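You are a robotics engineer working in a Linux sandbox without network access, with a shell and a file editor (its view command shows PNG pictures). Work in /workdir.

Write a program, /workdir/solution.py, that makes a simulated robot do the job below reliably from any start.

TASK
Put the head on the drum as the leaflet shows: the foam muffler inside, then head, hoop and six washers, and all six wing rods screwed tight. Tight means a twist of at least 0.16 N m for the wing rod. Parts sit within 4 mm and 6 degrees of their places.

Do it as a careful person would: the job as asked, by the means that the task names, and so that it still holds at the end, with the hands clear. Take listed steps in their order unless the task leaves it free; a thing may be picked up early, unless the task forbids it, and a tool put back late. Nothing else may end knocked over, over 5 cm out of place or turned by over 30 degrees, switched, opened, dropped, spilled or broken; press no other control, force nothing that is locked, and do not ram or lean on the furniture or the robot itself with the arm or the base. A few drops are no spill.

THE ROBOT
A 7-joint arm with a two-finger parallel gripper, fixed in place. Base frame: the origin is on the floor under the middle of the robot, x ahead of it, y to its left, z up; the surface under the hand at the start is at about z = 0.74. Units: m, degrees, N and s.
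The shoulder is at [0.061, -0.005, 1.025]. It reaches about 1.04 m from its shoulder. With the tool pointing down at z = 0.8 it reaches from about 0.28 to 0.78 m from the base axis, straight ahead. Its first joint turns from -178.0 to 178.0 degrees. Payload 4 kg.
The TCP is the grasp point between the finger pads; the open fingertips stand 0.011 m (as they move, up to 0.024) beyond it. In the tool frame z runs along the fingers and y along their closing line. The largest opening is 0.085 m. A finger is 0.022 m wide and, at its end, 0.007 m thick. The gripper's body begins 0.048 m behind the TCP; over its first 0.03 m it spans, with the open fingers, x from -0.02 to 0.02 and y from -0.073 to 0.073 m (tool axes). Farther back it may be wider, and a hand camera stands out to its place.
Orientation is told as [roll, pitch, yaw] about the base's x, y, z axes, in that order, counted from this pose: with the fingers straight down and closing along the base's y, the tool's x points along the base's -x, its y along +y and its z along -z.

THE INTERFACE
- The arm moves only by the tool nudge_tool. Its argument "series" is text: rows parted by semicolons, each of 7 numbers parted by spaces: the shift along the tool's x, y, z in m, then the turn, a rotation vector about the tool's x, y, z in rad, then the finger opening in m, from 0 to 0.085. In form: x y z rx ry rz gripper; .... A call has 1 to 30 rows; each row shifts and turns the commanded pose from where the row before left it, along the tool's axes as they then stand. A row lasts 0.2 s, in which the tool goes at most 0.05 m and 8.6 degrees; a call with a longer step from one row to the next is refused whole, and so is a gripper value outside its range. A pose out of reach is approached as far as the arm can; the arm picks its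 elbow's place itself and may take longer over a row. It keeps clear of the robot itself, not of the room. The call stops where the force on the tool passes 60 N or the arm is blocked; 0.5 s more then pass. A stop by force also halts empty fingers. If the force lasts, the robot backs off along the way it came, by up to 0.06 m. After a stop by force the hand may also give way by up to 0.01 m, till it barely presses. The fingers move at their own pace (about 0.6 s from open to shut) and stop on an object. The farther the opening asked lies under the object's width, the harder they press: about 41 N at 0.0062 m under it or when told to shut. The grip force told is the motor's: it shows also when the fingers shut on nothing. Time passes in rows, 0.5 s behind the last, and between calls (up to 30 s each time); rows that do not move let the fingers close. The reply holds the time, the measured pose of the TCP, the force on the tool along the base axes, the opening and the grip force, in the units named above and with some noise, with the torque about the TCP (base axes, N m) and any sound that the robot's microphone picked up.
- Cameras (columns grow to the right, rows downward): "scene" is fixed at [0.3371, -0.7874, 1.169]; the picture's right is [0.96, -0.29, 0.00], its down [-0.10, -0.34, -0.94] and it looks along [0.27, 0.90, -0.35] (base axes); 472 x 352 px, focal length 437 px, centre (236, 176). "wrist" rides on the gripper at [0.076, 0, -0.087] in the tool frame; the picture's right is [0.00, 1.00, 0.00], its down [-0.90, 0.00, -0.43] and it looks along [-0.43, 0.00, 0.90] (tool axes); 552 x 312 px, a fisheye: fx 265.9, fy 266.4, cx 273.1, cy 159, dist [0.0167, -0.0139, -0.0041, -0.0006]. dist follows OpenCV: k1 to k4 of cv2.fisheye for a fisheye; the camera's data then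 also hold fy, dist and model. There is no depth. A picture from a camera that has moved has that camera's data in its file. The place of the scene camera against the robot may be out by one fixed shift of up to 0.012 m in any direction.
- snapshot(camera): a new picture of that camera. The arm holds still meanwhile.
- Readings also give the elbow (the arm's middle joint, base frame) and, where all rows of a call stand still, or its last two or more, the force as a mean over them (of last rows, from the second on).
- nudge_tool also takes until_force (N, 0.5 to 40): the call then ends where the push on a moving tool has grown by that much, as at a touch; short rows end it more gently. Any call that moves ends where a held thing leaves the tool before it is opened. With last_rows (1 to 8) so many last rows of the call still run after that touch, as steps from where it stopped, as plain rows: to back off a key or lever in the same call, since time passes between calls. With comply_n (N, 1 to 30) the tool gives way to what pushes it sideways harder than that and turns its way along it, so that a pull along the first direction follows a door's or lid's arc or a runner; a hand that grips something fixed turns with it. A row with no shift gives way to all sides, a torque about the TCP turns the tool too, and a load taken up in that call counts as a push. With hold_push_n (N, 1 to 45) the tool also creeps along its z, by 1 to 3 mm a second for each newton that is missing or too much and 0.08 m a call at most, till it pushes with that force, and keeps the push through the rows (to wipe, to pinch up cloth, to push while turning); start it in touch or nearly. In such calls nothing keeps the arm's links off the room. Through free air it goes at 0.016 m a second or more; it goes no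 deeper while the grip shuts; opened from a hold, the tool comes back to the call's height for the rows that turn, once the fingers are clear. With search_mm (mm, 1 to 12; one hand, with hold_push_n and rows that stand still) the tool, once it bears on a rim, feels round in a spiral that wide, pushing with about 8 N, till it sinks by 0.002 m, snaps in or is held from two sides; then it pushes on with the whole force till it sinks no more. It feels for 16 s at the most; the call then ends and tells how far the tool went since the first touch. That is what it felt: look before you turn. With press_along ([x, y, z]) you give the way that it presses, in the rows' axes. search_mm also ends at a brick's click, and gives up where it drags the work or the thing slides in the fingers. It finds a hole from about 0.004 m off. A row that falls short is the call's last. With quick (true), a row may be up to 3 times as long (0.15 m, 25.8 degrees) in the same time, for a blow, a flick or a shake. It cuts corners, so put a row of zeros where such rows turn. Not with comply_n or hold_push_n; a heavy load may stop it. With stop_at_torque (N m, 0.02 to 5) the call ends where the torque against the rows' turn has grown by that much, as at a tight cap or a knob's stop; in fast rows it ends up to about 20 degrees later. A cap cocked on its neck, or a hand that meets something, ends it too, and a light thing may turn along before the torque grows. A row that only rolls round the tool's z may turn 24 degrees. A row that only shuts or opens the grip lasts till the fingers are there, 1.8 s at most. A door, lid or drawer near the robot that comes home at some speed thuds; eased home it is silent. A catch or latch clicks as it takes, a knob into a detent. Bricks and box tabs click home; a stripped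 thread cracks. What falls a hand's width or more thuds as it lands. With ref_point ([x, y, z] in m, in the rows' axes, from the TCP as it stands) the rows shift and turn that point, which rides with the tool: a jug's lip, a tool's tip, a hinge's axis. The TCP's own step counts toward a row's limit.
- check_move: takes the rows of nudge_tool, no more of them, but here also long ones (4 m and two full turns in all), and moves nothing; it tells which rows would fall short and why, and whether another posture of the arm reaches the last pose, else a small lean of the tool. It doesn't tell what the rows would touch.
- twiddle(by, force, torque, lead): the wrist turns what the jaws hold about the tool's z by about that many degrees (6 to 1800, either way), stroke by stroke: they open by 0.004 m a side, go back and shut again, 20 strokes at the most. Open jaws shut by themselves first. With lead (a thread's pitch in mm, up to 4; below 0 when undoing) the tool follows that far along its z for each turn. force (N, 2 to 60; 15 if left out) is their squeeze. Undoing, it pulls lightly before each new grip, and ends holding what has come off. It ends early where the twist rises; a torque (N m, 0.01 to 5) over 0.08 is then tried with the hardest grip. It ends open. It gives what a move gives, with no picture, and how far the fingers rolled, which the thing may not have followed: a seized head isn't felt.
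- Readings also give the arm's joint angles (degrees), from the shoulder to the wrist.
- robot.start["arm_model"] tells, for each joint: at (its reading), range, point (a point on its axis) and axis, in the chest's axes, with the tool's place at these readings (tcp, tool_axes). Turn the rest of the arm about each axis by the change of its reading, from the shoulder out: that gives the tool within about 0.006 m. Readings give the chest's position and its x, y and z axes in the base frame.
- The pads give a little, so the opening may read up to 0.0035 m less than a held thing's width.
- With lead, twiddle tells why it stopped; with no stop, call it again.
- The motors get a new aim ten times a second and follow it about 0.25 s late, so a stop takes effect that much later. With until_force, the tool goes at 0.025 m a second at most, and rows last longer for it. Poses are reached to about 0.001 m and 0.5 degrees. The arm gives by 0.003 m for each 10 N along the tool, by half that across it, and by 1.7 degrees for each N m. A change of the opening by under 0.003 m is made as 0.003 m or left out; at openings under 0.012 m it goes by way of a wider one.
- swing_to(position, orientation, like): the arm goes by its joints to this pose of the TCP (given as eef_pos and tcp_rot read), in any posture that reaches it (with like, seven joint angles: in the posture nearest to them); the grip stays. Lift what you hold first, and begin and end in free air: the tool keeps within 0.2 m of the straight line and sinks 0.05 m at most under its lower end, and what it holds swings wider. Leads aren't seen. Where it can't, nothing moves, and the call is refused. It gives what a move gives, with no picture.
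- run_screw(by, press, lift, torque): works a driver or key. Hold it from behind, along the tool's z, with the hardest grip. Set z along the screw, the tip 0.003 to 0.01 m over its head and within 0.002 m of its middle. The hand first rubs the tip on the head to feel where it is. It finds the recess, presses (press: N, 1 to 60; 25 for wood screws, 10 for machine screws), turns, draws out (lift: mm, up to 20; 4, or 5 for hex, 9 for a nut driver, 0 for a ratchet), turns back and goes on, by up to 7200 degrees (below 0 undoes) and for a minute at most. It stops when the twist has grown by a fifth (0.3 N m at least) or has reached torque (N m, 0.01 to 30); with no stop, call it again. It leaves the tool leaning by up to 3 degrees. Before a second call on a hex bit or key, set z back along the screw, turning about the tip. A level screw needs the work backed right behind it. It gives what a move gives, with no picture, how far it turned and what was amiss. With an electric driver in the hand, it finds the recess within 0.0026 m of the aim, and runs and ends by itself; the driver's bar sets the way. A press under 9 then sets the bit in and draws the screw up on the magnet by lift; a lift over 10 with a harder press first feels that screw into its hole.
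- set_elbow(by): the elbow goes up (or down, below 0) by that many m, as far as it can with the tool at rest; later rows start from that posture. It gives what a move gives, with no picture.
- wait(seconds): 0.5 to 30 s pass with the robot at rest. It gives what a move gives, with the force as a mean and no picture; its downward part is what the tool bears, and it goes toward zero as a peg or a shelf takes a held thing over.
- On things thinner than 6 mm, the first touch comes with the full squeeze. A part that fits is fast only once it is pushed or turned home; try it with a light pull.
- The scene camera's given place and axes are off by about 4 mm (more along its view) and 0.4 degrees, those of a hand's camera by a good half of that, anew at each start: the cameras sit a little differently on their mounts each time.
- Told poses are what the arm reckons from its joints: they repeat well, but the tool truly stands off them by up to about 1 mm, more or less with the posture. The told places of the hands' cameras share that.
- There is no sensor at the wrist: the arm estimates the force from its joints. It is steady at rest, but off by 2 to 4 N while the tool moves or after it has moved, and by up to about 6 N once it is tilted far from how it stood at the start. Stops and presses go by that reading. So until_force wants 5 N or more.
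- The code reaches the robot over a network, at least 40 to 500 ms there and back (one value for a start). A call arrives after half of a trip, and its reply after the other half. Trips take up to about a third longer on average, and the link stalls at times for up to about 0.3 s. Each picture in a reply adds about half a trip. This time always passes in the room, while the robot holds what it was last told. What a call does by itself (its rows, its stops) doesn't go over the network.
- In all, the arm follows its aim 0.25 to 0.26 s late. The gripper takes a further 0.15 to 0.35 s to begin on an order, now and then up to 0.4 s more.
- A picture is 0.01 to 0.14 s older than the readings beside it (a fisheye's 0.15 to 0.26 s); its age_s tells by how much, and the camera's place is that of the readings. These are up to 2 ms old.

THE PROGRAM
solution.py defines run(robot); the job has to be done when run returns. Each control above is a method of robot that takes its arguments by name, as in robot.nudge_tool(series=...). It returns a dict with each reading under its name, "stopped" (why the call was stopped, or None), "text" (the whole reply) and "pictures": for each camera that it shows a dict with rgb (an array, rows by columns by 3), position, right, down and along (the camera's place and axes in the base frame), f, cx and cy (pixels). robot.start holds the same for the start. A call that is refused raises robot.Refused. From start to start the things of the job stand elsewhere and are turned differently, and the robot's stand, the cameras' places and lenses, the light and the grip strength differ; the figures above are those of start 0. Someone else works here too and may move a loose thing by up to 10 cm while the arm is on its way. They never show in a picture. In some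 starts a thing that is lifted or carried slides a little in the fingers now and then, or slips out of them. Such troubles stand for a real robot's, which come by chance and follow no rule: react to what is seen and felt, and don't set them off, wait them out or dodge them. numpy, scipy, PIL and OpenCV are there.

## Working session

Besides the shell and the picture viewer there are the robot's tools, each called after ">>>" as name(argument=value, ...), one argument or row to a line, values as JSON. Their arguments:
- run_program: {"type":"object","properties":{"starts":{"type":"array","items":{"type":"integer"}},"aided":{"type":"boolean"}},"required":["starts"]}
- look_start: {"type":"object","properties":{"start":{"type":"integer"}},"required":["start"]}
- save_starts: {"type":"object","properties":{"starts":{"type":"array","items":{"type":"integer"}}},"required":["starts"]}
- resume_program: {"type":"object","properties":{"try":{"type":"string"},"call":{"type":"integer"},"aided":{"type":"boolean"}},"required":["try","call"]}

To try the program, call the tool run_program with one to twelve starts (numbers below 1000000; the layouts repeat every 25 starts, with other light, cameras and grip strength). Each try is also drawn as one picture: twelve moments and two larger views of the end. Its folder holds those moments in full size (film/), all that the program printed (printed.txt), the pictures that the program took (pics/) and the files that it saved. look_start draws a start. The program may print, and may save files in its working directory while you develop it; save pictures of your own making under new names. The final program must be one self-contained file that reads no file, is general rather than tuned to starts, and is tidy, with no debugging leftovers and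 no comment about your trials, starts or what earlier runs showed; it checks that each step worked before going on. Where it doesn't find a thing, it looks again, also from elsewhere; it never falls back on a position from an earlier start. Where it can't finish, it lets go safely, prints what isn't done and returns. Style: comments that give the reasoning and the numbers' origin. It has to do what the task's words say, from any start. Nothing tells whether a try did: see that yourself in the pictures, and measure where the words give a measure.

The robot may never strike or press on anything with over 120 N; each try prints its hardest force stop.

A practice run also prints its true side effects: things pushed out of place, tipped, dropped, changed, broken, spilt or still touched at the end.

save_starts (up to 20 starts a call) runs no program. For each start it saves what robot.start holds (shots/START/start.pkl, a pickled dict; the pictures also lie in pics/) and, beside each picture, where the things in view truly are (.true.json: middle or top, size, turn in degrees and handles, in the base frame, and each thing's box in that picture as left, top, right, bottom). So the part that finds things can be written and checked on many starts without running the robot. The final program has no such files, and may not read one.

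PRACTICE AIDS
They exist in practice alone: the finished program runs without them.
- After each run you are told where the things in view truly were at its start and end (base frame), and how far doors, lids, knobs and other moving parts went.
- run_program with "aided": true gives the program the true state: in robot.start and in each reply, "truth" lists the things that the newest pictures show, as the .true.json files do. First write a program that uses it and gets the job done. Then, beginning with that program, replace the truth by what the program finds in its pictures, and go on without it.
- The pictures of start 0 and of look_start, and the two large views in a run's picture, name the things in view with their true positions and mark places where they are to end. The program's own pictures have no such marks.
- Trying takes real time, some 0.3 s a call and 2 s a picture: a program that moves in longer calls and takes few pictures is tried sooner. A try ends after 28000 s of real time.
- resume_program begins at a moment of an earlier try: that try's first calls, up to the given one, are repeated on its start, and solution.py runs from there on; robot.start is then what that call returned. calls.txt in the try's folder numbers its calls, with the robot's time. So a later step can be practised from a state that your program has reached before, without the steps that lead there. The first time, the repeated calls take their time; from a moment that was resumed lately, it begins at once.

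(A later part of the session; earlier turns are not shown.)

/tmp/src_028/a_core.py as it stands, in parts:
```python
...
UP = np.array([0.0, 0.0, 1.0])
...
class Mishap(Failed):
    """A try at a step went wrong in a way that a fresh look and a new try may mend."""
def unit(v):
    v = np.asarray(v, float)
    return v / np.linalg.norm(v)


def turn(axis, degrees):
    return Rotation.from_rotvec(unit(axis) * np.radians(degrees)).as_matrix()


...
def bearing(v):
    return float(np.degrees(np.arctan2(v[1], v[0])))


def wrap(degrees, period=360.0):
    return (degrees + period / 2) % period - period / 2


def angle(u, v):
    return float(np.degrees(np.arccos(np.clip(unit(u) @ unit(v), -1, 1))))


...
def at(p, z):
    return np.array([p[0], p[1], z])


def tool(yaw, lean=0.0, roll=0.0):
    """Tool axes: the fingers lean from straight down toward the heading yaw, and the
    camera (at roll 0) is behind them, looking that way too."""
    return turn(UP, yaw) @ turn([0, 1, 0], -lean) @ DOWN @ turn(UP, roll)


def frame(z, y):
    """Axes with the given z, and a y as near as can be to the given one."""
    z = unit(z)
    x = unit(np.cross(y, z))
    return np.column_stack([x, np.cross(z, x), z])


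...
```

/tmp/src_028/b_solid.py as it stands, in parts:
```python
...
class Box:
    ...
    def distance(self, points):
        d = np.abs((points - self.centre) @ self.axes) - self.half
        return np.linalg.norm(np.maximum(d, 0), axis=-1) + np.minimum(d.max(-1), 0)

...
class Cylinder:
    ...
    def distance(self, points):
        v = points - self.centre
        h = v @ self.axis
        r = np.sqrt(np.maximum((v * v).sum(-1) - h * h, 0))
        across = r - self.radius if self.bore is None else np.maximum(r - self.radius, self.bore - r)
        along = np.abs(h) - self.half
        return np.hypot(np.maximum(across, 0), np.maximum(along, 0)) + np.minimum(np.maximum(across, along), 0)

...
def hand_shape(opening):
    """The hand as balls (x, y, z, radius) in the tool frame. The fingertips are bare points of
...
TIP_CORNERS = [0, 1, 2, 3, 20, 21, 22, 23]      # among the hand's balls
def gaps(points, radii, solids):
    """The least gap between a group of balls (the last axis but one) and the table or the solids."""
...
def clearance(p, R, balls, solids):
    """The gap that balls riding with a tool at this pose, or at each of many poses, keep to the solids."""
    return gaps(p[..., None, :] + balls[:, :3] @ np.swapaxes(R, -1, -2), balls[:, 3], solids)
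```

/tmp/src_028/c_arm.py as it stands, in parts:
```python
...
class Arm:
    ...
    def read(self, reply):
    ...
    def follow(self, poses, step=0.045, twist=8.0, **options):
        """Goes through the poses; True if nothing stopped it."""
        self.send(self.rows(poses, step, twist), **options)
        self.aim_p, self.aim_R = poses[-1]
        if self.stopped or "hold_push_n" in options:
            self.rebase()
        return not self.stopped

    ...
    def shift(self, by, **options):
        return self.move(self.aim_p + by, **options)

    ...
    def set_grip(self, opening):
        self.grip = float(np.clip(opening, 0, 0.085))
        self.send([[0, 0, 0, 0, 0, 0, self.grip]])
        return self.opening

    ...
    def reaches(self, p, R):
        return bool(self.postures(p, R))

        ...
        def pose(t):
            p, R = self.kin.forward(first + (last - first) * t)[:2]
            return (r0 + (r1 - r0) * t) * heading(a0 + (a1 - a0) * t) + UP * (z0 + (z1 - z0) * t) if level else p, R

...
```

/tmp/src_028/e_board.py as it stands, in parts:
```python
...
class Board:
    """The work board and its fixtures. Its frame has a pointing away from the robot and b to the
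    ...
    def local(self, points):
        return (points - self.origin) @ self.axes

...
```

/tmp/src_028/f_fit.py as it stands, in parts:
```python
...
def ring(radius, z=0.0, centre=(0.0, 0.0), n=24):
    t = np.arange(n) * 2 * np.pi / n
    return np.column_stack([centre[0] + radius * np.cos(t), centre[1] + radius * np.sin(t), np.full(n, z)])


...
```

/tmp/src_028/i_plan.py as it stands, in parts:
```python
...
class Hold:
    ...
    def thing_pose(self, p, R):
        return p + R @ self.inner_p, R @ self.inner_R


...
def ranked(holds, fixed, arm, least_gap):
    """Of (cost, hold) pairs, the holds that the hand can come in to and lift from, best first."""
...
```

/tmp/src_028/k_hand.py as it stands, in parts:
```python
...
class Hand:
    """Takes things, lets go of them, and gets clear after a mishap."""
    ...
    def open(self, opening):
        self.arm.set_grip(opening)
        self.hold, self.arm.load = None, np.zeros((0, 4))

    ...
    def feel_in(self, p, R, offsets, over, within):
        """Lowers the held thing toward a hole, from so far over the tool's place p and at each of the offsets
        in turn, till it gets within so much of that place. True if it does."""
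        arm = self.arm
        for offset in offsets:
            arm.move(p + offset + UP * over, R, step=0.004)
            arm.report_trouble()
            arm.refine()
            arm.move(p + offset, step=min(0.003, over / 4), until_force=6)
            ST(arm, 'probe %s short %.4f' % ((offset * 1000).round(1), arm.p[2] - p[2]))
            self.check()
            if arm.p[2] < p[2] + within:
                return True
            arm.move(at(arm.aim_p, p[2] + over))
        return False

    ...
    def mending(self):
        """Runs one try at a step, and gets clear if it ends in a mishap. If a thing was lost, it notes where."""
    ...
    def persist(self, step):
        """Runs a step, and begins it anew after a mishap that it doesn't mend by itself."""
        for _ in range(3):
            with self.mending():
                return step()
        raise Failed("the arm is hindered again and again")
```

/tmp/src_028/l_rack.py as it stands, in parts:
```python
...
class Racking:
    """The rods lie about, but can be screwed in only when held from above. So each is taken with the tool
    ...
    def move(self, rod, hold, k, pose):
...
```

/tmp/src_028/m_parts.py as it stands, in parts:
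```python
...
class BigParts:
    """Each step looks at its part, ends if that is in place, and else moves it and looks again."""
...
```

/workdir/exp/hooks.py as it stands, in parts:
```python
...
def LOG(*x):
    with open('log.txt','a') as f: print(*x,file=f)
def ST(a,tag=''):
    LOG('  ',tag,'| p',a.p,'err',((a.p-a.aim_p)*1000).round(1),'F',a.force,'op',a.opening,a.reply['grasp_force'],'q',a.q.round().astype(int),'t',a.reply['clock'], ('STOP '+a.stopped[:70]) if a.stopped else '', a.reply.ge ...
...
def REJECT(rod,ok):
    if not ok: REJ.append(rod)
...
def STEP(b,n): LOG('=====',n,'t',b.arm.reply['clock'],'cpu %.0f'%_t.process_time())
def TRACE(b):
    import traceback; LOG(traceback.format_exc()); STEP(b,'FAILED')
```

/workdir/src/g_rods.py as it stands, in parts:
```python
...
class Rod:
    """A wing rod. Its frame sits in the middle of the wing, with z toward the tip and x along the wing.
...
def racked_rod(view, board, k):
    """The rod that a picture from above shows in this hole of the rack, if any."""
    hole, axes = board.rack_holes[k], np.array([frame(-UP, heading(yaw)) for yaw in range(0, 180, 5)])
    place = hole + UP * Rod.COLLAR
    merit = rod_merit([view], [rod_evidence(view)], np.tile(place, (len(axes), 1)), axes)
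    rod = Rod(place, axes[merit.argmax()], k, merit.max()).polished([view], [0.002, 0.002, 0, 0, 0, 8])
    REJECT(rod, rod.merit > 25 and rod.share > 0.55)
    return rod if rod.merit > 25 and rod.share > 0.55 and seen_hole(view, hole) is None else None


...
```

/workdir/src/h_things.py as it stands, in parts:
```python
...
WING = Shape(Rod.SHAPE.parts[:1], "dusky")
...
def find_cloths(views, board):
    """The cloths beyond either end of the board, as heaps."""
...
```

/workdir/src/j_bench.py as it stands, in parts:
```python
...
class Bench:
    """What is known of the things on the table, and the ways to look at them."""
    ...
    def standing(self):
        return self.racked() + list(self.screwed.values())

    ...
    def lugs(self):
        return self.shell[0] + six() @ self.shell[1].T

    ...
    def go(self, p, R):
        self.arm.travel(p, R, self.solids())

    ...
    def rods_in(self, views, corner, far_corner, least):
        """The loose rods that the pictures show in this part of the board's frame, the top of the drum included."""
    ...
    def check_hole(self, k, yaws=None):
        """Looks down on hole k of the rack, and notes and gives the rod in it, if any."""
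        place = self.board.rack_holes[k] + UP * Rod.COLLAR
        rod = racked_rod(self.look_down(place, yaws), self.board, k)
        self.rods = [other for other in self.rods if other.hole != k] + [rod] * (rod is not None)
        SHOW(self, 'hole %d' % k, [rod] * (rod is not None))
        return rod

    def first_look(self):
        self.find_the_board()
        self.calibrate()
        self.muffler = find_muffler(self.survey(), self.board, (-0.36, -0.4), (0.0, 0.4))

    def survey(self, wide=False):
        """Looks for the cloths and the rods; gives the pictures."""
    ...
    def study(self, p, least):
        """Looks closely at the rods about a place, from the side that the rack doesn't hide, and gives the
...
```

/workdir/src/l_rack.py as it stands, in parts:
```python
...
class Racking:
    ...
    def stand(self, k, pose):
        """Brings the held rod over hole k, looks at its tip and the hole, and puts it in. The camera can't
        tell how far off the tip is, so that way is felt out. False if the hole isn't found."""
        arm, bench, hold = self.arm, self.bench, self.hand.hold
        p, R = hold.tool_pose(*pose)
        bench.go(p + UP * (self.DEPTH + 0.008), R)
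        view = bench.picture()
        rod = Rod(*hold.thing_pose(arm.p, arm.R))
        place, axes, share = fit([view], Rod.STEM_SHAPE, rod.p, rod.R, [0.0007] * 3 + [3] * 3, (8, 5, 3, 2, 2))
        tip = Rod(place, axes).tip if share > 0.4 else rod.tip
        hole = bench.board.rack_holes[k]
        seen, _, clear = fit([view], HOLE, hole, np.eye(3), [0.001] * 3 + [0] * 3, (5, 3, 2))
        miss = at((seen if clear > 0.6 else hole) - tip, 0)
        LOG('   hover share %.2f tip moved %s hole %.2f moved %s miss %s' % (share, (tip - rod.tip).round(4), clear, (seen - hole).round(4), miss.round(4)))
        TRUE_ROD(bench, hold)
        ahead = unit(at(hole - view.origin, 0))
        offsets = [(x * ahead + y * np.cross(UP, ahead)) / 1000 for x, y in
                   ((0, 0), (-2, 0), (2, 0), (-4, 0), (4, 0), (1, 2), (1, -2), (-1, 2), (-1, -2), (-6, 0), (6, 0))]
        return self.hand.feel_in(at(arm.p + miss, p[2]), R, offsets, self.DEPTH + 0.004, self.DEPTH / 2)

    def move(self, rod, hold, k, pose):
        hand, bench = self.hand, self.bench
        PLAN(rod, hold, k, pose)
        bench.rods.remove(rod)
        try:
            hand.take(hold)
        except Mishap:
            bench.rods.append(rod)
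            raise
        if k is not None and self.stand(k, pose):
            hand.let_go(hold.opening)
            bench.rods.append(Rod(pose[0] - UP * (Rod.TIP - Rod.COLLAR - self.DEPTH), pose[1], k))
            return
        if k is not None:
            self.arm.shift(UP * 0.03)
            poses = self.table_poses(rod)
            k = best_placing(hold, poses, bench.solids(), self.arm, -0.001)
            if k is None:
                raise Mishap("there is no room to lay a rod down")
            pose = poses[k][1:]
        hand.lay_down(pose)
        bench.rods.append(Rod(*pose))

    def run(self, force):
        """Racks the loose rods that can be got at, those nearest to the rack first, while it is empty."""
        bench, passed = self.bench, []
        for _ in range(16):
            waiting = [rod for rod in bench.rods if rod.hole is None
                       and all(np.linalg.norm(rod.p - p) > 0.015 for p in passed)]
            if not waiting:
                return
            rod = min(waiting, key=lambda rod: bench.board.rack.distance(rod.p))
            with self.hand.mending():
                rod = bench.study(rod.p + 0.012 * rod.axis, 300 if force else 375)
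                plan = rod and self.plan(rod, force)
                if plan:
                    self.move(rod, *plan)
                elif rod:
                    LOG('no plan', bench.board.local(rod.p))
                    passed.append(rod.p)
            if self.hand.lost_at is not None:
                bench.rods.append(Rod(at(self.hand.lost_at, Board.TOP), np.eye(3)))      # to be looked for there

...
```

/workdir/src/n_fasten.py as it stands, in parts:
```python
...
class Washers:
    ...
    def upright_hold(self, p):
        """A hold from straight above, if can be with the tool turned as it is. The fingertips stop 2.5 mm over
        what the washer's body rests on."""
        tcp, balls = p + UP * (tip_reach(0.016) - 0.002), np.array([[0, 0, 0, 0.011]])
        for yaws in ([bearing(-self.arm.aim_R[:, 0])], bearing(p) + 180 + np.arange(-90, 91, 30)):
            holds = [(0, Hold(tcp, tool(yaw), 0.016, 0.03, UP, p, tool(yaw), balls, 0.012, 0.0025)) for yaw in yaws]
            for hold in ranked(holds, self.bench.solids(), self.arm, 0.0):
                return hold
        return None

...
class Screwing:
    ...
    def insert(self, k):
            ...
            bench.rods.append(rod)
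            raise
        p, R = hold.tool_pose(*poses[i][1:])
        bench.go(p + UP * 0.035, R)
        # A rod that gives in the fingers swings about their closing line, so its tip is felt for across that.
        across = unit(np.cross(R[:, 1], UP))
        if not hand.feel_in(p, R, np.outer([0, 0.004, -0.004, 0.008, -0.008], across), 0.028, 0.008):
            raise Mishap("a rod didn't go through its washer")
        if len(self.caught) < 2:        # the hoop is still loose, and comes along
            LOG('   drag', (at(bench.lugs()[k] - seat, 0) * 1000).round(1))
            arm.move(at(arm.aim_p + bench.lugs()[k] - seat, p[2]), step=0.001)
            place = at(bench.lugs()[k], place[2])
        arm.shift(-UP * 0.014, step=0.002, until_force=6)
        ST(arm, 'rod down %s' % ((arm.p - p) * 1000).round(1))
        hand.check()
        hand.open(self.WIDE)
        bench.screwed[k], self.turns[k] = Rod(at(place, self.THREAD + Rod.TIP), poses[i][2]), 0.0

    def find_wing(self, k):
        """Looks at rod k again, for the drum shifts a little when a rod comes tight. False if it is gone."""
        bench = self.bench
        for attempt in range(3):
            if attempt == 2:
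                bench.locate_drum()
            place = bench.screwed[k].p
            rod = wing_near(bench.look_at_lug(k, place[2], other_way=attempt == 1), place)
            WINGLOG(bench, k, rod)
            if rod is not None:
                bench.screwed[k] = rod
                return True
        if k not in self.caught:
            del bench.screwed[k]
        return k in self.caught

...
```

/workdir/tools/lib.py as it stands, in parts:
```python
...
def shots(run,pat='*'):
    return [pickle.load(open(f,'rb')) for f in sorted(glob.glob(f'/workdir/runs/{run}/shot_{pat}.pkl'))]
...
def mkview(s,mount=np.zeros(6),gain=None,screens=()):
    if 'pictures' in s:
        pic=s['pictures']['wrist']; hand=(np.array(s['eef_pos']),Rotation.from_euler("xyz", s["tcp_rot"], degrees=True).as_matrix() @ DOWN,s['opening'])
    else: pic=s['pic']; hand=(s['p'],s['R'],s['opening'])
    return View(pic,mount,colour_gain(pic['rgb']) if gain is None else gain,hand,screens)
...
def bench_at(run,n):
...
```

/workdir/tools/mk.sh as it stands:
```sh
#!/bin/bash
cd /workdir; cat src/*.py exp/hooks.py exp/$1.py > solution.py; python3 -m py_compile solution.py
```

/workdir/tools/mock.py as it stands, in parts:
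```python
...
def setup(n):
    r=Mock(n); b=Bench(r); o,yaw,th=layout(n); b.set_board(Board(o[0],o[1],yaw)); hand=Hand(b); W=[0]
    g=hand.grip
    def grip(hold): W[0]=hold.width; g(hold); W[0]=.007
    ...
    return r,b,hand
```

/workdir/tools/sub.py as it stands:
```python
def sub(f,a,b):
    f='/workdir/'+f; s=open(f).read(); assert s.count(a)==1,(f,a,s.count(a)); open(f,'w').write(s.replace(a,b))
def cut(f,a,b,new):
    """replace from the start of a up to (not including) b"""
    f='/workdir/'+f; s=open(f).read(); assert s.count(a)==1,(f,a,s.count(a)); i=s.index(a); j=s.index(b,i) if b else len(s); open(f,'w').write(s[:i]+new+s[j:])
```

View /workdir/view/a.png

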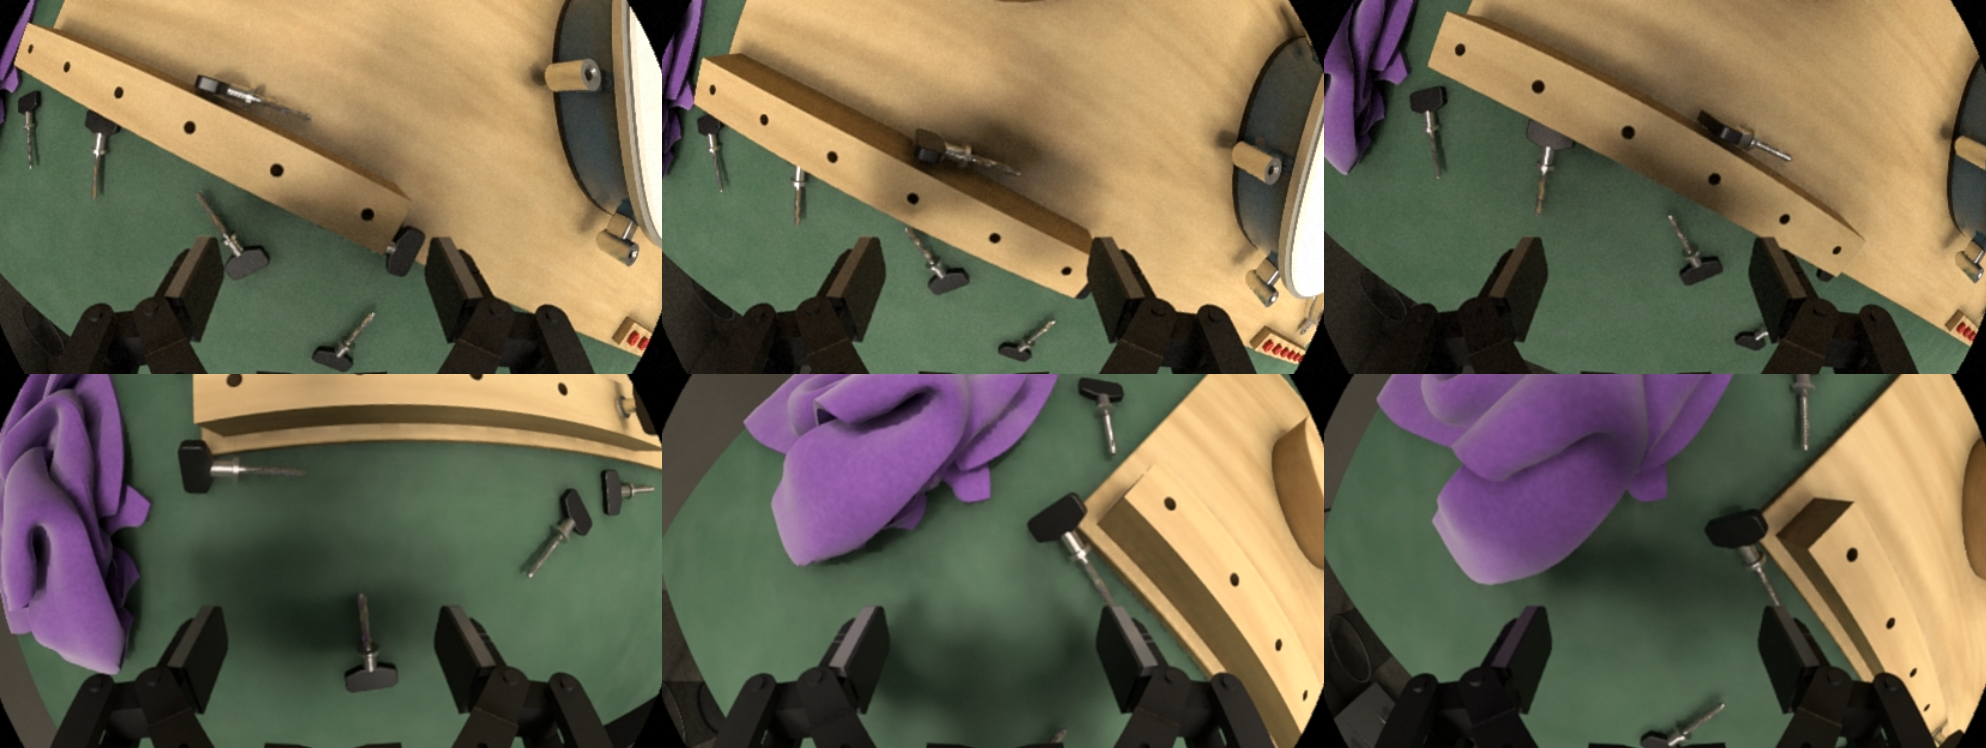

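```bash
cd /workdir; cat > /tmp/e.py <<'E'
exec(open('/workdir/tools/sub.py').read())
sub('src/g_rods.py','''    REJECT(rod, rod.merit > 25 and rod.share > 0.55)
    return rod if rod.merit > 25 and rod.share > 0.55 and''','''    REJECT(rod, rod.merit > 25 and rod.share > 0.5)
    return rod if rod.merit > 25 and rod.share > 0.5 and''')
sub('src/l_rack.py','''((0, 0), (-2, 0), (2, 0), (-4, 0), (4, 0), (1, 2), (1, -2), (-1, 2), (-1, -2), (-6, 0), (6, 0))]''',
 '''((0, 0), (-2.6, 0), (2.6, 0), *product((-1.3, 1.3), (-2.2, 2.2)), (-5.2, 0), (5.2, 0))]''')
sub('src/l_rack.py','''            bench.rods.append(Rod(pose[0] - UP * (Rod.TIP - Rod.COLLAR - self.DEPTH), pose[1], k))
            return
''','''            if bench.check_hole(k) is None:
                bench.expect_rod(bench.board.rack_holes[k])
            return
''')
cut('src/l_rack.py','    def run(self, force):',None,'''    def drag(self, rod):
        """Lays the shut fingertips on the wing of a rod that no hold suits, and draws it toward more room."""
        bench, arm, hand = self.bench, self.arm, hand_shape(0.0)
        bench.rods.remove(rod)
        fixed, loose = bench.fixed(), bench.loose()
        bench.rods.append(rod)
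        wing = rod.p + Rod.WING[:, :3] @ rod.R.T
        top = wing[wing[:, 2] > wing[:, 2].max() - 0.003].mean(0) + UP * 0.0015
        around = rod.p + 0.015 * rod.axis + np.vstack([ring(r, z) for r in (0.02, 0.035, 0.05) for z in (0, 0.02)])
        options = []
        for way in map(heading, range(0, 360, 15)):
            path = np.outer([0, 0.01, 0.02, 0.035], way)
            scrape = clearance(rod.p + path + UP * 0.002, rod.R, Rod.BALLS, fixed)
            if scrape.min() < min(scrape[0], 0) - 0.001:
                continue
            crowding = np.mean(gaps((around + path[-1])[:, None], -0.002, fixed + loose) < 0)
            cost = 300 * crowding + 300 * abs(np.hypot(*(top + path[-1])[:2]) - 0.55)
            for lean, yaw, off in product((0, 15, 30), range(0, 360, 30), (0, 0.004, 0.007)):
                R = turn(np.cross(top, UP), lean) @ tool(bearing(way) + yaw)
                tips = hand[TIP_CORNERS, :3] @ R.T
                p = top + off * way - tips[tips[:, 2] < tips[:, 2].min() + 0.002].mean(0)
                options.append((cost + lean + 1500 * off + 8 * (yaw % 90 > 0), p, R, path))
        options = sorted(options, key=lambda option: option[0])
        for solids, (_, p, R, path) in product((fixed + loose, fixed), options):
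            way = p + np.vstack([path - UP * 0.002, np.outer([0.02, 0.04], UP)])
            if clearance(way, R, hand, solids).min() > 0.001 and arm.reaches(p, R) and arm.reaches(way[-1], R):
                break
        else:
            return
        LOG('PLAN drag', bench.board.local(top), 'way %.0f lean %.0f' % (wrap(bearing(path[-1]) - bench.board.yaw), angle(R[:, 2], -UP)), 'cpu %.0f' % _t.process_time())
        arm.set_grip(0)
        bench.go(p + UP * 0.04, R)
        if arm.move(p + UP * 0.008, step=0.008, until_force=9):
            arm.move(p - UP * 0.005, step=0.0015, until_force=6)
        ST(arm, 'on wing %.4f' % (arm.p[2] - p[2]))
        # After a touch the hand barely presses; 1.5 mm more is 5 N.
        arm.follow([(arm.aim_p + step - UP * 0.0015, R) for step in path], step=0.004, until_force=18)
        ST(arm, 'dragged')
        arm.shift(UP * 0.04, step=0.012)
        bench.rods.remove(rod)
        bench.expect_rod(rod.p + path[-2])

    def run(self, force):
        """Racks the loose rods that can be got at, those nearest to the rack first, while it is empty."""
        bench, passed = self.bench, []
        for _ in range(20):
            waiting = [rod for rod in bench.rods if rod.hole is None
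                       and all(np.linalg.norm(rod.p - p) > 0.012 for p in passed)]
            if not waiting:
                return
            rod = min(waiting, key=lambda rod: bench.board.rack.distance(rod.p))
            with self.hand.mending():
                rod = bench.study(rod.p + 0.012 * rod.axis, 300 if force else 375)
                plan = rod and self.plan(rod, force)
                if plan:
                    self.move(rod, *plan)
                elif rod:
                    LOG('no plan', bench.board.local(rod.p))
                    passed.append(rod.p)
                    if force and all(np.linalg.norm(rod.p - p) > 0.004 for p in passed[:-1]):
                        self.drag(rod)
            if self.hand.lost_at is not None:
                bench.expect_rod(at(self.hand.lost_at, Board.TOP))

    def rack_all(self):
        """Goes on till pictures have shown a rod in the rack for each lug that has none."""
        bench = self.bench
        for attempt in range(5):
            if attempt:
                bench.survey()
                if len(bench.rods) + len(bench.screwed) < 6:
                    bench.survey(wide=True)
            for force in (False, True):
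                self.run(force)
                if len(bench.standing()) >= 6:
                    return
''')
sub('src/j_bench.py','''    def first_look(self):''','''    def expect_rod(self, p):
        """Notes a place where a rod is to be looked for."""
        self.rods.append(Rod(p, frame([1, 0, 0], UP)))

    def first_look(self):''')
sub('src/k_hand.py','step=min(0.003, over / 4)','step=0.0015')
sub('src/n_fasten.py','ranked(holds, self.bench.solids(), self.arm, 0.0)','ranked(holds, self.bench.solids(), self.arm, 0.002)')
cut('src/n_fasten.py','        if len(self.caught) < 2:        # the hoop','    def find_wing','''        # The hoop is still loose for the first rod, and can swing about that for the second: it comes along.
        drag = at(bench.lugs()[k] - seat, 0) * (len(self.caught) < 2)
        for other in self.caught:
            pinned = unit(at(bench.screwed[other].p - seat, 0))
            drag = drag - (drag @ pinned) * pinned
        LOG('   drag', (drag * 1000).round(1))
        p = at(arm.aim_p + drag, p[2])
        arm.move(p, step=0.001)
        # Now the tip is 4 mm over the lug's top and 7 mm over the thread. On the top, the rod would topple.
        if not hand.feel_in(p - UP * 0.011, R, [np.zeros(3), *ring(0.002, n=5), *ring(0.004, n=8)], 0.011, 0.0054):
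            raise Mishap("a rod didn't go into its lug")
        place = hold.thing_pose(arm.aim_p, R)[0]
        hand.open(self.WIDE)
        bench.screwed[k], self.turns[k] = Rod(at(place, self.THREAD + Rod.TIP), poses[i][2]), 0.0

''')
E
python3 /tmp/e.py; grep -n "def ring" -A4 src/*.py; grep -h "rod down" runs/028_*/log.txt | sed 's/|.*//' | awk '{print $NF}' | tr -d ']' | sort -n | uniq -c | tr '\n' ' '; grep -h "probe" runs/028_start175/log.txt | cut -c1-150 | tail -12
```

```text
src/f_fit.py:5:def ring(radius, z=0.0, centre=(0.0, 0.0), n=24):
src/f_fit.py-6-    t = np.arange(n) * 2 * np.pi / n
src/f_fit.py-7-    return np.column_stack([centre[0] + radius * np.cos(t), centre[1] + radius * np.sin(t), np.full(n, z)])
src/f_fit.py-8-
src/f_fit.py-9-
      1 -8.4       1 -8.3       1 -8.2       1 -8.1       2 -7.9       7 -7.8       6 -7.7       4 -7.6       5 -7.5       6 -7.4       3 -7.3       5 -7.2       4 -7.1       4 -6.9       2 -6.8       1 -6.5       1 -6.2       1 -5.8       1 -4.6       1 -4.4       1 -4.1       1 -2.1       8     probe [-0.  0.  0.] short -0.0002 | p [0.578  0.3086 0.8438] err [-0.1 -0.6 -0.2] F [0.4 0.7 2.8] op 0.0073 23.9 q [  7  62  -9  60 -36  78 -58] t 
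   probe [0. 0. 0.] short 0.0001 | p [0.5607 0.4496 0.8449] err [0.1 0.1 0.1] F [-0.2  0.1  1.9] op 0.0321 23.9 q [ 22  48 -10  94 103 -26 117] t 538.
   probe [-0.  0.  0.] short 0.0154 | p [0.5781 0.4045 0.8555] err [0. 0. 0.] F [-0.5 -0.1  2.2] op 0.0321 23.4 q [ 10  72 -15  47 -43  83 -62] t 597.
   probe [ 1.  -1.7  0. ] short 0.0004 | p [0.5786 0.4032 0.8405] err [-0.  -0.1  0.4] F [-0.6  0.   2. ] op 0.0321 23.7 q [  9  74 -15  47 -43  82 -6
   probe [0. 0. 0.] short 0.0008 | p [0.7432 0.0651 0.8552] err [0.3 0.2 0.8] F [0.1 0.4 5.1] op 0.0159 11.6 q [ 3 64 -8 36  7 81 -4] t 760.9  
   probe [0. 0. 0.] short 0.0007 | p [0.6763 0.1663 0.8551] err [0.3 0.4 0.7] F [0.2 0.5 3.7] op 0.0151 9.3 q [  7  56 -21  54  18  72  39] t 796.0  
   probe [0. 0. 0.] short 0.0005 | p [0.5541 0.1591 0.8549] err [ 0.2 -0.2  0.5] F [ 0.8 -0.3  3.3] op 0.0151 8.9 q [ 22  39   7  87  -5  54 -70] t 83
   probe [0. 0. 0.] short 0.0011 | p [0.4997 0.0497 0.8555] err [0.  0.3 1.1] F [0.  0.9 5.5] op 0.0157 9.5 q [  5  31  -2 103   2  46  -4] t 864.9  
   probe [0. 0. 0.] short 0.0008 | p [ 0.569  -0.052   0.8552] err [0.5 0.4 0.8] F [-1.2  0.8  3.7] op 0.0159 11.5 q [-14  39 -14  88  11  53  61] t 8
   probe [0. 0. 0.] short -0.0000 | p [ 0.6879 -0.0425  0.8544] err [-0.6  0.5 -0. ] F [0.5 2.  3.3] op 0.0159 11.6 q [  2  53  14  59 -12  70 -45] t 
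   probe [ 0. -0.  0.] short -0.0002 | p [0.4999 0.0487 0.8928] err [ 0.2 -0.5 -0.2] F [0.4 0.7 3.4] op 0.0067 23.5 q [ -1  28 -10 100   6  52 114] t 
   probe [ 0. -0.  0.] short -0.0004 | p [0.7429 0.0652 0.8926] err [-0.1  0.1 -0.4] F [0.6 0.6 1.8] op 0.0067 23.8 q [  6  62   2  32  -2  86 105] t 
```

```bash
cd /workdir; cat > /tmp/e.py <<'E'
exec(open('/workdir/tools/sub.py').read())
sub('src/l_rack.py','''    def run(self, force):
        """Racks the loose rods that can be got at, those nearest to the rack first, while it is empty."""''','''    def run(self, force, least=375):
        """Racks the loose rods that can be got at and have that score, those nearest to the rack first, while
        it is empty."""''')
sub('src/l_rack.py','300 if force else 375)','least)')
sub('src/l_rack.py','''        for attempt in range(5):
            if attempt:''','''        for attempt, least in enumerate((375, 330, 300, 275, 250)):
            if attempt:''')
sub('src/l_rack.py','self.run(force)','self.run(force, least)')
E
python3 /tmp/e.py; grep -E "rod down \[.* -(5\.8|4\.4|4\.1|2\.1)\]" -B3 -A3 runs/028_*/log.txt | cut -c14-200
```

```text
t179/log.txt-   lifted | p [0.5152 0.1812 0.8895] err [0.3 0.2 0.5] F [ 1.7  1.1 -4.1] op 0.0067 31.6 q [  39   35   28   92  -19   58 -131] t 1110.5  
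t179/log.txt-   probe [-0.  0.  0.] short 0.0002 | p [ 0.7428 -0.0377  0.8932] err [ 0.2 -0.2  0.2] F [ 0.1  0.7 -1.2] op 0.0067 31.6 q [  1  62  17  33 -15  87 -70] t 1118.5  
t179/log.txt-   drag [0.8 3.2 0. ]
t179/log.txt:   rod down [ 1.2  2.8 -5.8] | p [ 0.7438 -0.0347  0.8872] err [0. 0. 0.] F [ 0.1  0.4 -0.6] op 0.0067 32.1 q [  1  62  17  33 -15  86 -70] t 1121.9 STOP stopped in row 7: th
t179/log.txt-   turns 2.04 off [0.1 0.4 0.1] | p [ 0.7435 -0.034   0.8835] err [0.1 0.4 0.1] F [ 1.9  3.5 -1.2] op 0.0067 32.0 q [  7  64  40  35 -36  88 -78] t 1171.0  
t179/log.txt-      pull rise 0.1 force 5.3
t179/log.txt-===== starting rod 3 t 1185.7 cpu 86

t185/log.txt-   lifted | p [0.517  0.1342 0.8885] err [ 0.4 -0.4 -0.5] F [-0.1  0.6 -0.6] op 0.0068 41.3 q [  8  33 -13  94   8  54 156] t 1228.7  
t185/log.txt-   probe [ 0. -0.  0.] short -0.0005 | p [ 0.5036 -0.0332  0.8925] err [ 0.9 -0.3 -0.5] F [-0.6 -0.6  0.4] op 0.0068 41.5 q [ -3  28   2 100  -1  52 122] t 1237.9  
t185/log.txt-   drag [0.1 0.6 0. ]
t185/log.txt:   rod down [ 0.1  0.4 -4.4] | p [ 0.5028 -0.0325  0.8886] err [0. 0. 0.] F [-1.3 -0.8  0.6] op 0.0068 41.2 q [ -3  28   2 101  -1  51 122] t 1240.8 STOP stopped in row 5: th
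t185/log.txt-   turns 2.08 off [-0.5  1.5  0.1] | p [ 0.5023 -0.0308  0.8835] err [-0.5  1.5  0.1] F [-3.6  4.6  0. ] op 0.0072 41.4 q [ -22   31  -26  100   16   52 -105] t 1299.9  
t185/log.txt-      pull rise 0.0 force 4.0
t185/log.txt-===== starting rod 1 t 1318.2 cpu 72

t186/log.txt-   lifted | p [0.5661 0.1308 0.8889] err [ 0.3 -0.1 -0.1] F [-1.4 -0.6 -1.9] op 0.0067 38.6 q [  1  40 -23  83  17  61 152] t 1077.7  
t186/log.txt-   probe [-0. -0.  0.] short 0.0024 | p [ 0.7397 -0.087   0.8954] err [0.1 0.1 2.4] F [-2.5 -0.2  2.9] op 0.0067 39.1 q [-8 62 -1 32  1 87 90] t 1087.4  
t186/log.txt-   drag [0.6 2.4 0. ]
t186/log.txt:   rod down [-0.4  0.6 -2.1] | p [ 0.7392 -0.0865  0.8909] err [0. 0. 0.] F [-2.2 -2.3 -3.1] op 0.0067 38.3 q [-8 62 -1 31  1 87 90] t 1089.9 STOP stopped in row 3: the force
t186/log.txt-   turns 2.00 off [-0.9 -2.8  1. ] | p [ 0.7393 -0.0875  0.8845] err [-0.9 -2.8  1. ] F [-2.1 -3.3 -1.7] op 0.0071 38.8 q [  3  65  44  34 -39  90 -78] t 1143.2  
t186/log.txt-      pull rise 0.0 force 5.3
t186/log.txt-===== starting rod 3 t 1158.3 cpu 78

t189/log.txt-   shut | p [0.5165 0.3701 0.8337] err [-0.3  0.1 -0.3] F [-1.1  0.6  1.9] op 0.0067 41.7 q [ 29  51 -20  71  18  61 161] t 1914.3  
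t189/log.txt-   lifted | p [0.517  0.3695 0.8897] err [ 0.2 -0.5  0.7] F [-0.4 -0.1 -1.4] op 0.0067 41.5 q [ 28  47 -22  68  17  68 162] t 1916.1  
t189/log.txt-   probe [-0. -0.  0.] short -0.0004 | p [ 0.5653 -0.1362  0.8926] err [-0.1  0.3 -0.4] F [-0.1  0.3  1.7] op 0.0067 41.6 q [ -7  37  14  84 -10  60  84] t 1927.4  
t189/log.txt:   rod down [-0.3  0.  -4.1] | p [ 0.5651 -0.1365  0.8889] err [0. 0. 0.] F [-0.8 -0.1  0. ] op 0.0067 41.9 q [ -7  37  14  84 -10  60  84] t 1929.0 STOP stopped in row 5: th
t189/log.txt-   turns 1.96 off [-0.1 -0.4  0.9] | p [ 0.5653 -0.1369  0.8844] err [-0.1 -0.4  0.9] F [-2.2 -1.5  0.9] op 0.0067 41.2 q [ -6  38  15  85 -10  59 -81] t 1967.2  
t189/log.txt-      pull rise 0.1 force 6.0
t189/log.txt-===== tightening rod 4 t 1982.4 cpu 161
```

```bash
cd /workdir; cat > /tmp/a.py <<'E'
exec(open('/workdir/tools/lib.py').read())
import time,re
# offline: settled() on recorded studies, and the drag planner
import sys
res=[]
for run in ['028_start175','028_start179','028_start181','028_start185','028_start186']:
    L=open(f'/workdir/runs/{run}/log.txt').read().split('\n')
    ns=[int(l.split()[2]) for i,l in enumerate(L) if l.startswith('study shot')][:7]
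    for n in ns:
        b,s=bench_at(run,n)
        scr=list(b.board.solids)
        views=[]; truth=[]
        for m in (n-2,n-1,n):
            t=shots(run,'%03d'%m)[0]; views.append(mkview(t,b.mount,b.gain,scr)); truth+=[x for x in t['truth'] if 'rod' in x['name']]
        # centre of the study: the ray of the last view
        c=np.mean([v.origin for v in views],0); 
        tr=min(truth,key=lambda x:np.linalg.norm((np.array(x['centre'])-c)[:2])); a,bb,_=b.board.local(np.array(tr['centre']))
        orig=settled; pre=[]
        def spy(rod,v,s):
            r=orig(rod,v,s); pre.append((rod,r)); return r
        settled=spy
        found=b.rods_in(views,(a-.05,bb-.05),(a+.05,bb+.05),375); settled=orig
        for r0,r1 in pre:
            t=min(truth,key=lambda x:np.linalg.norm(np.array(x['centre'])-r1.p-.0255*r1.axis))
            f=lambda r:'tilt %.0f s %.2f err %s'%(angle(-r.axis,UP),r.share,((r.p+.0255*r.axis-t['centre'])*1000).round(1))
            print(run[-3:],n,'true',t['tilt'],f(r0),'->',f(r1) if r1 is not r0 else 'same',flush=True)
E
timeout 550 python3 /tmp/a.py
```

```text
175 34 true 14 tilt 13 s 0.70 err [-0.4  0.6 -0.8] -> same
175 34 true 96 tilt 96 s 0.51 err [0.1 0.4 1.2] -> tilt 96 s 0.52 err [-0.5  0.1 -0.1]
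175 38 true 96 tilt 96 s 0.66 err [-0.   0.   0.5] -> tilt 96 s 0.65 err [ 0.1  0.1 -0.1]
175 41 true 80 tilt 78 s 0.52 err [ 0.5  0.3 -0.9] -> same
175 44 true 96 tilt 99 s 0.63 err [-1.   1.1  2.9] -> same
175 44 true 75 tilt 75 s 0.45 err [0.4 0.2 2.2] -> same
175 47 true 96 tilt 97 s 0.63 err [ 0.   0.7 -0.7] -> tilt 96 s 0.53 err [ 0.1  1.  -0.1]
175 47 true 96 tilt 94 s 0.58 err [-0.6  0.8 -0.7] -> tilt 96 s 0.57 err [-0.5  0.8 -0.1]
175 51 true 75 tilt 72 s 0.51 err [-0.1  0.   1.6] -> same
175 55 true 96 tilt 95 s 0.66 err [-0.2  0.8 -1.6] -> tilt 96 s 0.58 err [-0.7  0.8 -0.1]
179 34 true 96 tilt 93 s 0.77 err [-1.1  0.4 -0.3] -> tilt 96 s 0.73 err [-1.  -0.2 -0.1]
179 34 true 1 tilt 8 s 0.66 err [-4.3 -2.4 -2. ] -> same
179 38 true 96 tilt 97 s 0.67 err [-0.6 -0.4 -0.4] -> tilt 96 s 0.68 err [-0.6 -0.4 -0.1]
179 41 true 81 tilt 84 s 0.66 err [-1.3 -0.3  0.7] -> same
179 44 true 96 tilt 96 s 0.66 err [-0.8 -1.   0.2] -> tilt 96 s 0.63 err [-0.9 -1.  -0.1]
179 47 true 96 tilt 97 s 0.59 err [-0.1 -0.2  0.5] -> tilt 96 s 0.58 err [-0.  -0.3 -0.1]
179 51 true 96 tilt 98 s 0.58 err [-0.4 -0.7  0.3] -> tilt 96 s 0.62 err [-0.4 -0.8 -0.1]
179 51 true 96 tilt 87 s 0.62 err [-0.3  0.1 -3.7] -> same
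179 55 true 96 tilt 96 s 0.59 err [-0.1 -0.7 -0.7] -> tilt 96 s 0.56 err [-0.2 -0.6 -0.1]
181 34 true 96 tilt 96 s 0.61 err [ 0.9 -0.2 -0.1] -> tilt 96 s 0.60 err [ 0.9 -0.2 -0.1]
181 34 true 96 tilt 95 s 0.54 err [ 1.1  0.5 -1.7] -> tilt 96 s 0.51 err [ 1.   0.1 -0.1]
181 38 true 0 tilt 25 s 0.48 err [12.2 -7.9  1. ] -> same
181 38 true 96 tilt 96 s 0.65 err [ 1.4 -0.3 -0.3] -> tilt 96 s 0.65 err [ 1.4 -0.2 -0.1]
181 42 true 96 tilt 98 s 0.55 err [0.9 0.1 0.5] -> tilt 96 s 0.55 err [ 1.  -0.1 -0.1]
181 46 true 98 tilt 97 s 0.73 err [ 1.4 -0.5  0.3] -> same
181 50 true 96 tilt 94 s 0.58 err [ 1.1 -0.5 -1.4] -> tilt 96 s 0.56 err [ 1.  -0.3 -0.1]
181 53 true 96 tilt 94 s 0.60 err [ 1.3 -0.6 -1.3] -> tilt 96 s 0.59 err [ 1.1 -0.4 -0.1]
181 56 true 96 tilt 94 s 0.60 err [ 1.1 -0.1 -1.1] -> tilt 96 s 0.59 err [ 0.9  0.2 -0.1]
185 34 true 96 tilt 95 s 0.66 err [ 1.2 -0.1 -1. ] -> tilt 96 s 0.61 err [ 1.   0.  -0.1]
185 34 true 96 tilt 96 s 0.70 err [ 0.6 -0.2 -0.4] -> tilt 96 s 0.68 err [ 0.7 -0.1 -0.1]
185 37 true 96 tilt 96 s 0.66 err [ 0.8  0.6 -0.1] -> tilt 96 s 0.67 err [ 0.9  0.6 -0.1]
185 40 true 90 tilt 93 s 0.53 err [ 0.4 -0.9  2.8] -> same
185 43 true 96 tilt 100 s 0.59 err [ 0.4 -1.   1.8] -> tilt 96 s 0.57 err [ 0.5 -1.1 -0.1]
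185 46 true 96 tilt 97 s 0.66 err [0.8 0.1 0.6] -> tilt 96 s 0.67 err [ 1.  -0.1 -0.1]
185 46 true 96 tilt 92 s 0.68 err [ 0.5  1.  -1.5] -> tilt 96 s 0.66 err [ 0.9  0.6 -0.1]
185 50 true 96 tilt 95 s 0.69 err [ 1.  -0.6 -0.6] -> tilt 96 s 0.68 err [ 1.  -0.5 -0.1]
185 54 true 96 tilt 99 s 0.61 err [0.8 0.9 2.3] -> tilt 96 s 0.61 err [ 0.9  0.1 -0.1]
186 34 true 96 tilt 98 s 0.63 err [-0.4 -0.7  1. ] -> tilt 96 s 0.62 err [-0.1 -0.8 -0.1]
186 37 true 96 tilt 97 s 0.62 err [-0.2 -0.6  0.4] -> tilt 96 s 0.63 err [-0.2 -0.6 -0.1]
186 41 true 96 tilt 98 s 0.59 err [ 0.6 -0.9  0.4] -> tilt 96 s 0.56 err [ 0.6 -1.  -0.1]
186 45 true 96 tilt 95 s 0.70 err [-0.2 -0.2 -0.5] -> tilt 96 s 0.69 err [ 0.1 -0.5 -0.1]
186 51 true 96 tilt 97 s 0.65 err [ 0.8 -0.9  0.3] -> tilt 96 s 0.66 err [ 0.8 -0.8 -0.1]
186 55 true 96 tilt 97 s 0.62 err [-0.  -1.   1.1] -> tilt 96 s 0.63 err [ 0.  -1.3 -0.1]
```

```bash
cd /workdir; cat > /tmp/e.py <<'E'
exec(open('/workdir/tools/sub.py').read())
sub('src/n_fasten.py','*ring(0.002, n=5), *ring(0.004, n=8)]','*ring(0.0015, n=5), *ring(0.003, n=8)]')
E
python3 /tmp/e.py
cat > exp/k3.py <<'E'
def run(robot):
    import traceback; LIMIT[0]=1500
    b=Bench(robot); hand=Hand(b); racking=Racking(hand); big=BigParts(hand,racking); arm=b.arm
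    try:
        STEP(b,'find'); b.first_look()
        STEP(b,'head'); hand.persist(big.head_on)
        STEP(b,'standing'); hand.persist(racking.rack_all)
        STEP(b,'DONE')
    except Exception: TRACE(b)
E
cat > /tmp/a.py <<'E'
exec(open('/workdir/tools/mock.py').read())
import time
for run,n in (('028_start177',37),('028_start184',34)):
    b0,s=bench_at(run,n); views=[mkview(shots(run,'%03d'%m)[0],b0.mount,b0.gain,list(b0.board.solids)) for m in (n-2,n-1,n)]
    a,bb={'028_start177':(-.12,.26),'028_start184':(-.17,.43)}[run]
    rods=b0.rods_in(views,(a-.03,bb-.03),(a+.03,bb+.03),300)
    r,b,hand=setup(int(run[-3:])%25); b.board=b0.board; b.shell,b.head,b.hoop=b0.shell,b0.head,b0.hoop; b.rods=rods
    b.cloths=find_cloths(views,b.board)
    t=time.time(); Racking(hand).drag(rods[0]); print(time.time()-t)
E
python3 /tmp/a.py
```

```text
PLAN drag [-0.1236  0.2658  0.788 ] way 0 lean 0 cpu 3
   rows 25 False gave [  56.   46.   54.   54.  -35.   94. -105.] plan [  56.   46.   54.   54.  -35.   94. -105.] elbow [  42.   40.   18.   53.  -12.   88. -118.] plan [  42.   40.   18.   53.  -11.   88. -118.] 1.5s
   on wing -0.0051 | p [0.5408 0.3306 0.8072] err [-0.1  0.1 -0.1] F [0. 0. 0.] op 0.0 20 q [  42   51   16   74  -14   57 -114] t 17.29999999999999  
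   dragged | p [0.5758 0.3306 0.8057] err [-0.1  0.1 -0.1] F [0. 0. 0.] op 0.0 20 q [  40   54   16   66  -15   61 -113] t 20.299999999999983  
0.47829484939575195
PLAN drag [-0.1622  0.437   0.7668] way 180 lean 0 cpu 5
   on wing -0.0047 | p [0.4953 0.452  0.7864] err [-0.   0.3  0.3] F [0. 0. 0.] op 0.0 20 q [ 37  59 -20  62  20  62  32] t 15.99999999999999  
   dragged | p [0.4603 0.452  0.7849] err [-0.   0.3  0.4] F [0. 0. 0.] op 0.0 20 q [ 39  57 -20  69  20  58  29] t 18.999999999999982  
0.33650660514831543
```

```bash
cd /workdir; tools/mk.sh k3; python3 tools/lint.py | tail
```

```text
unused globals ['LAYOUT', 'run']
unused attrs [('Arm', 'direct'), ('Arm', 'pose'), ('Face', 'covered')]
```

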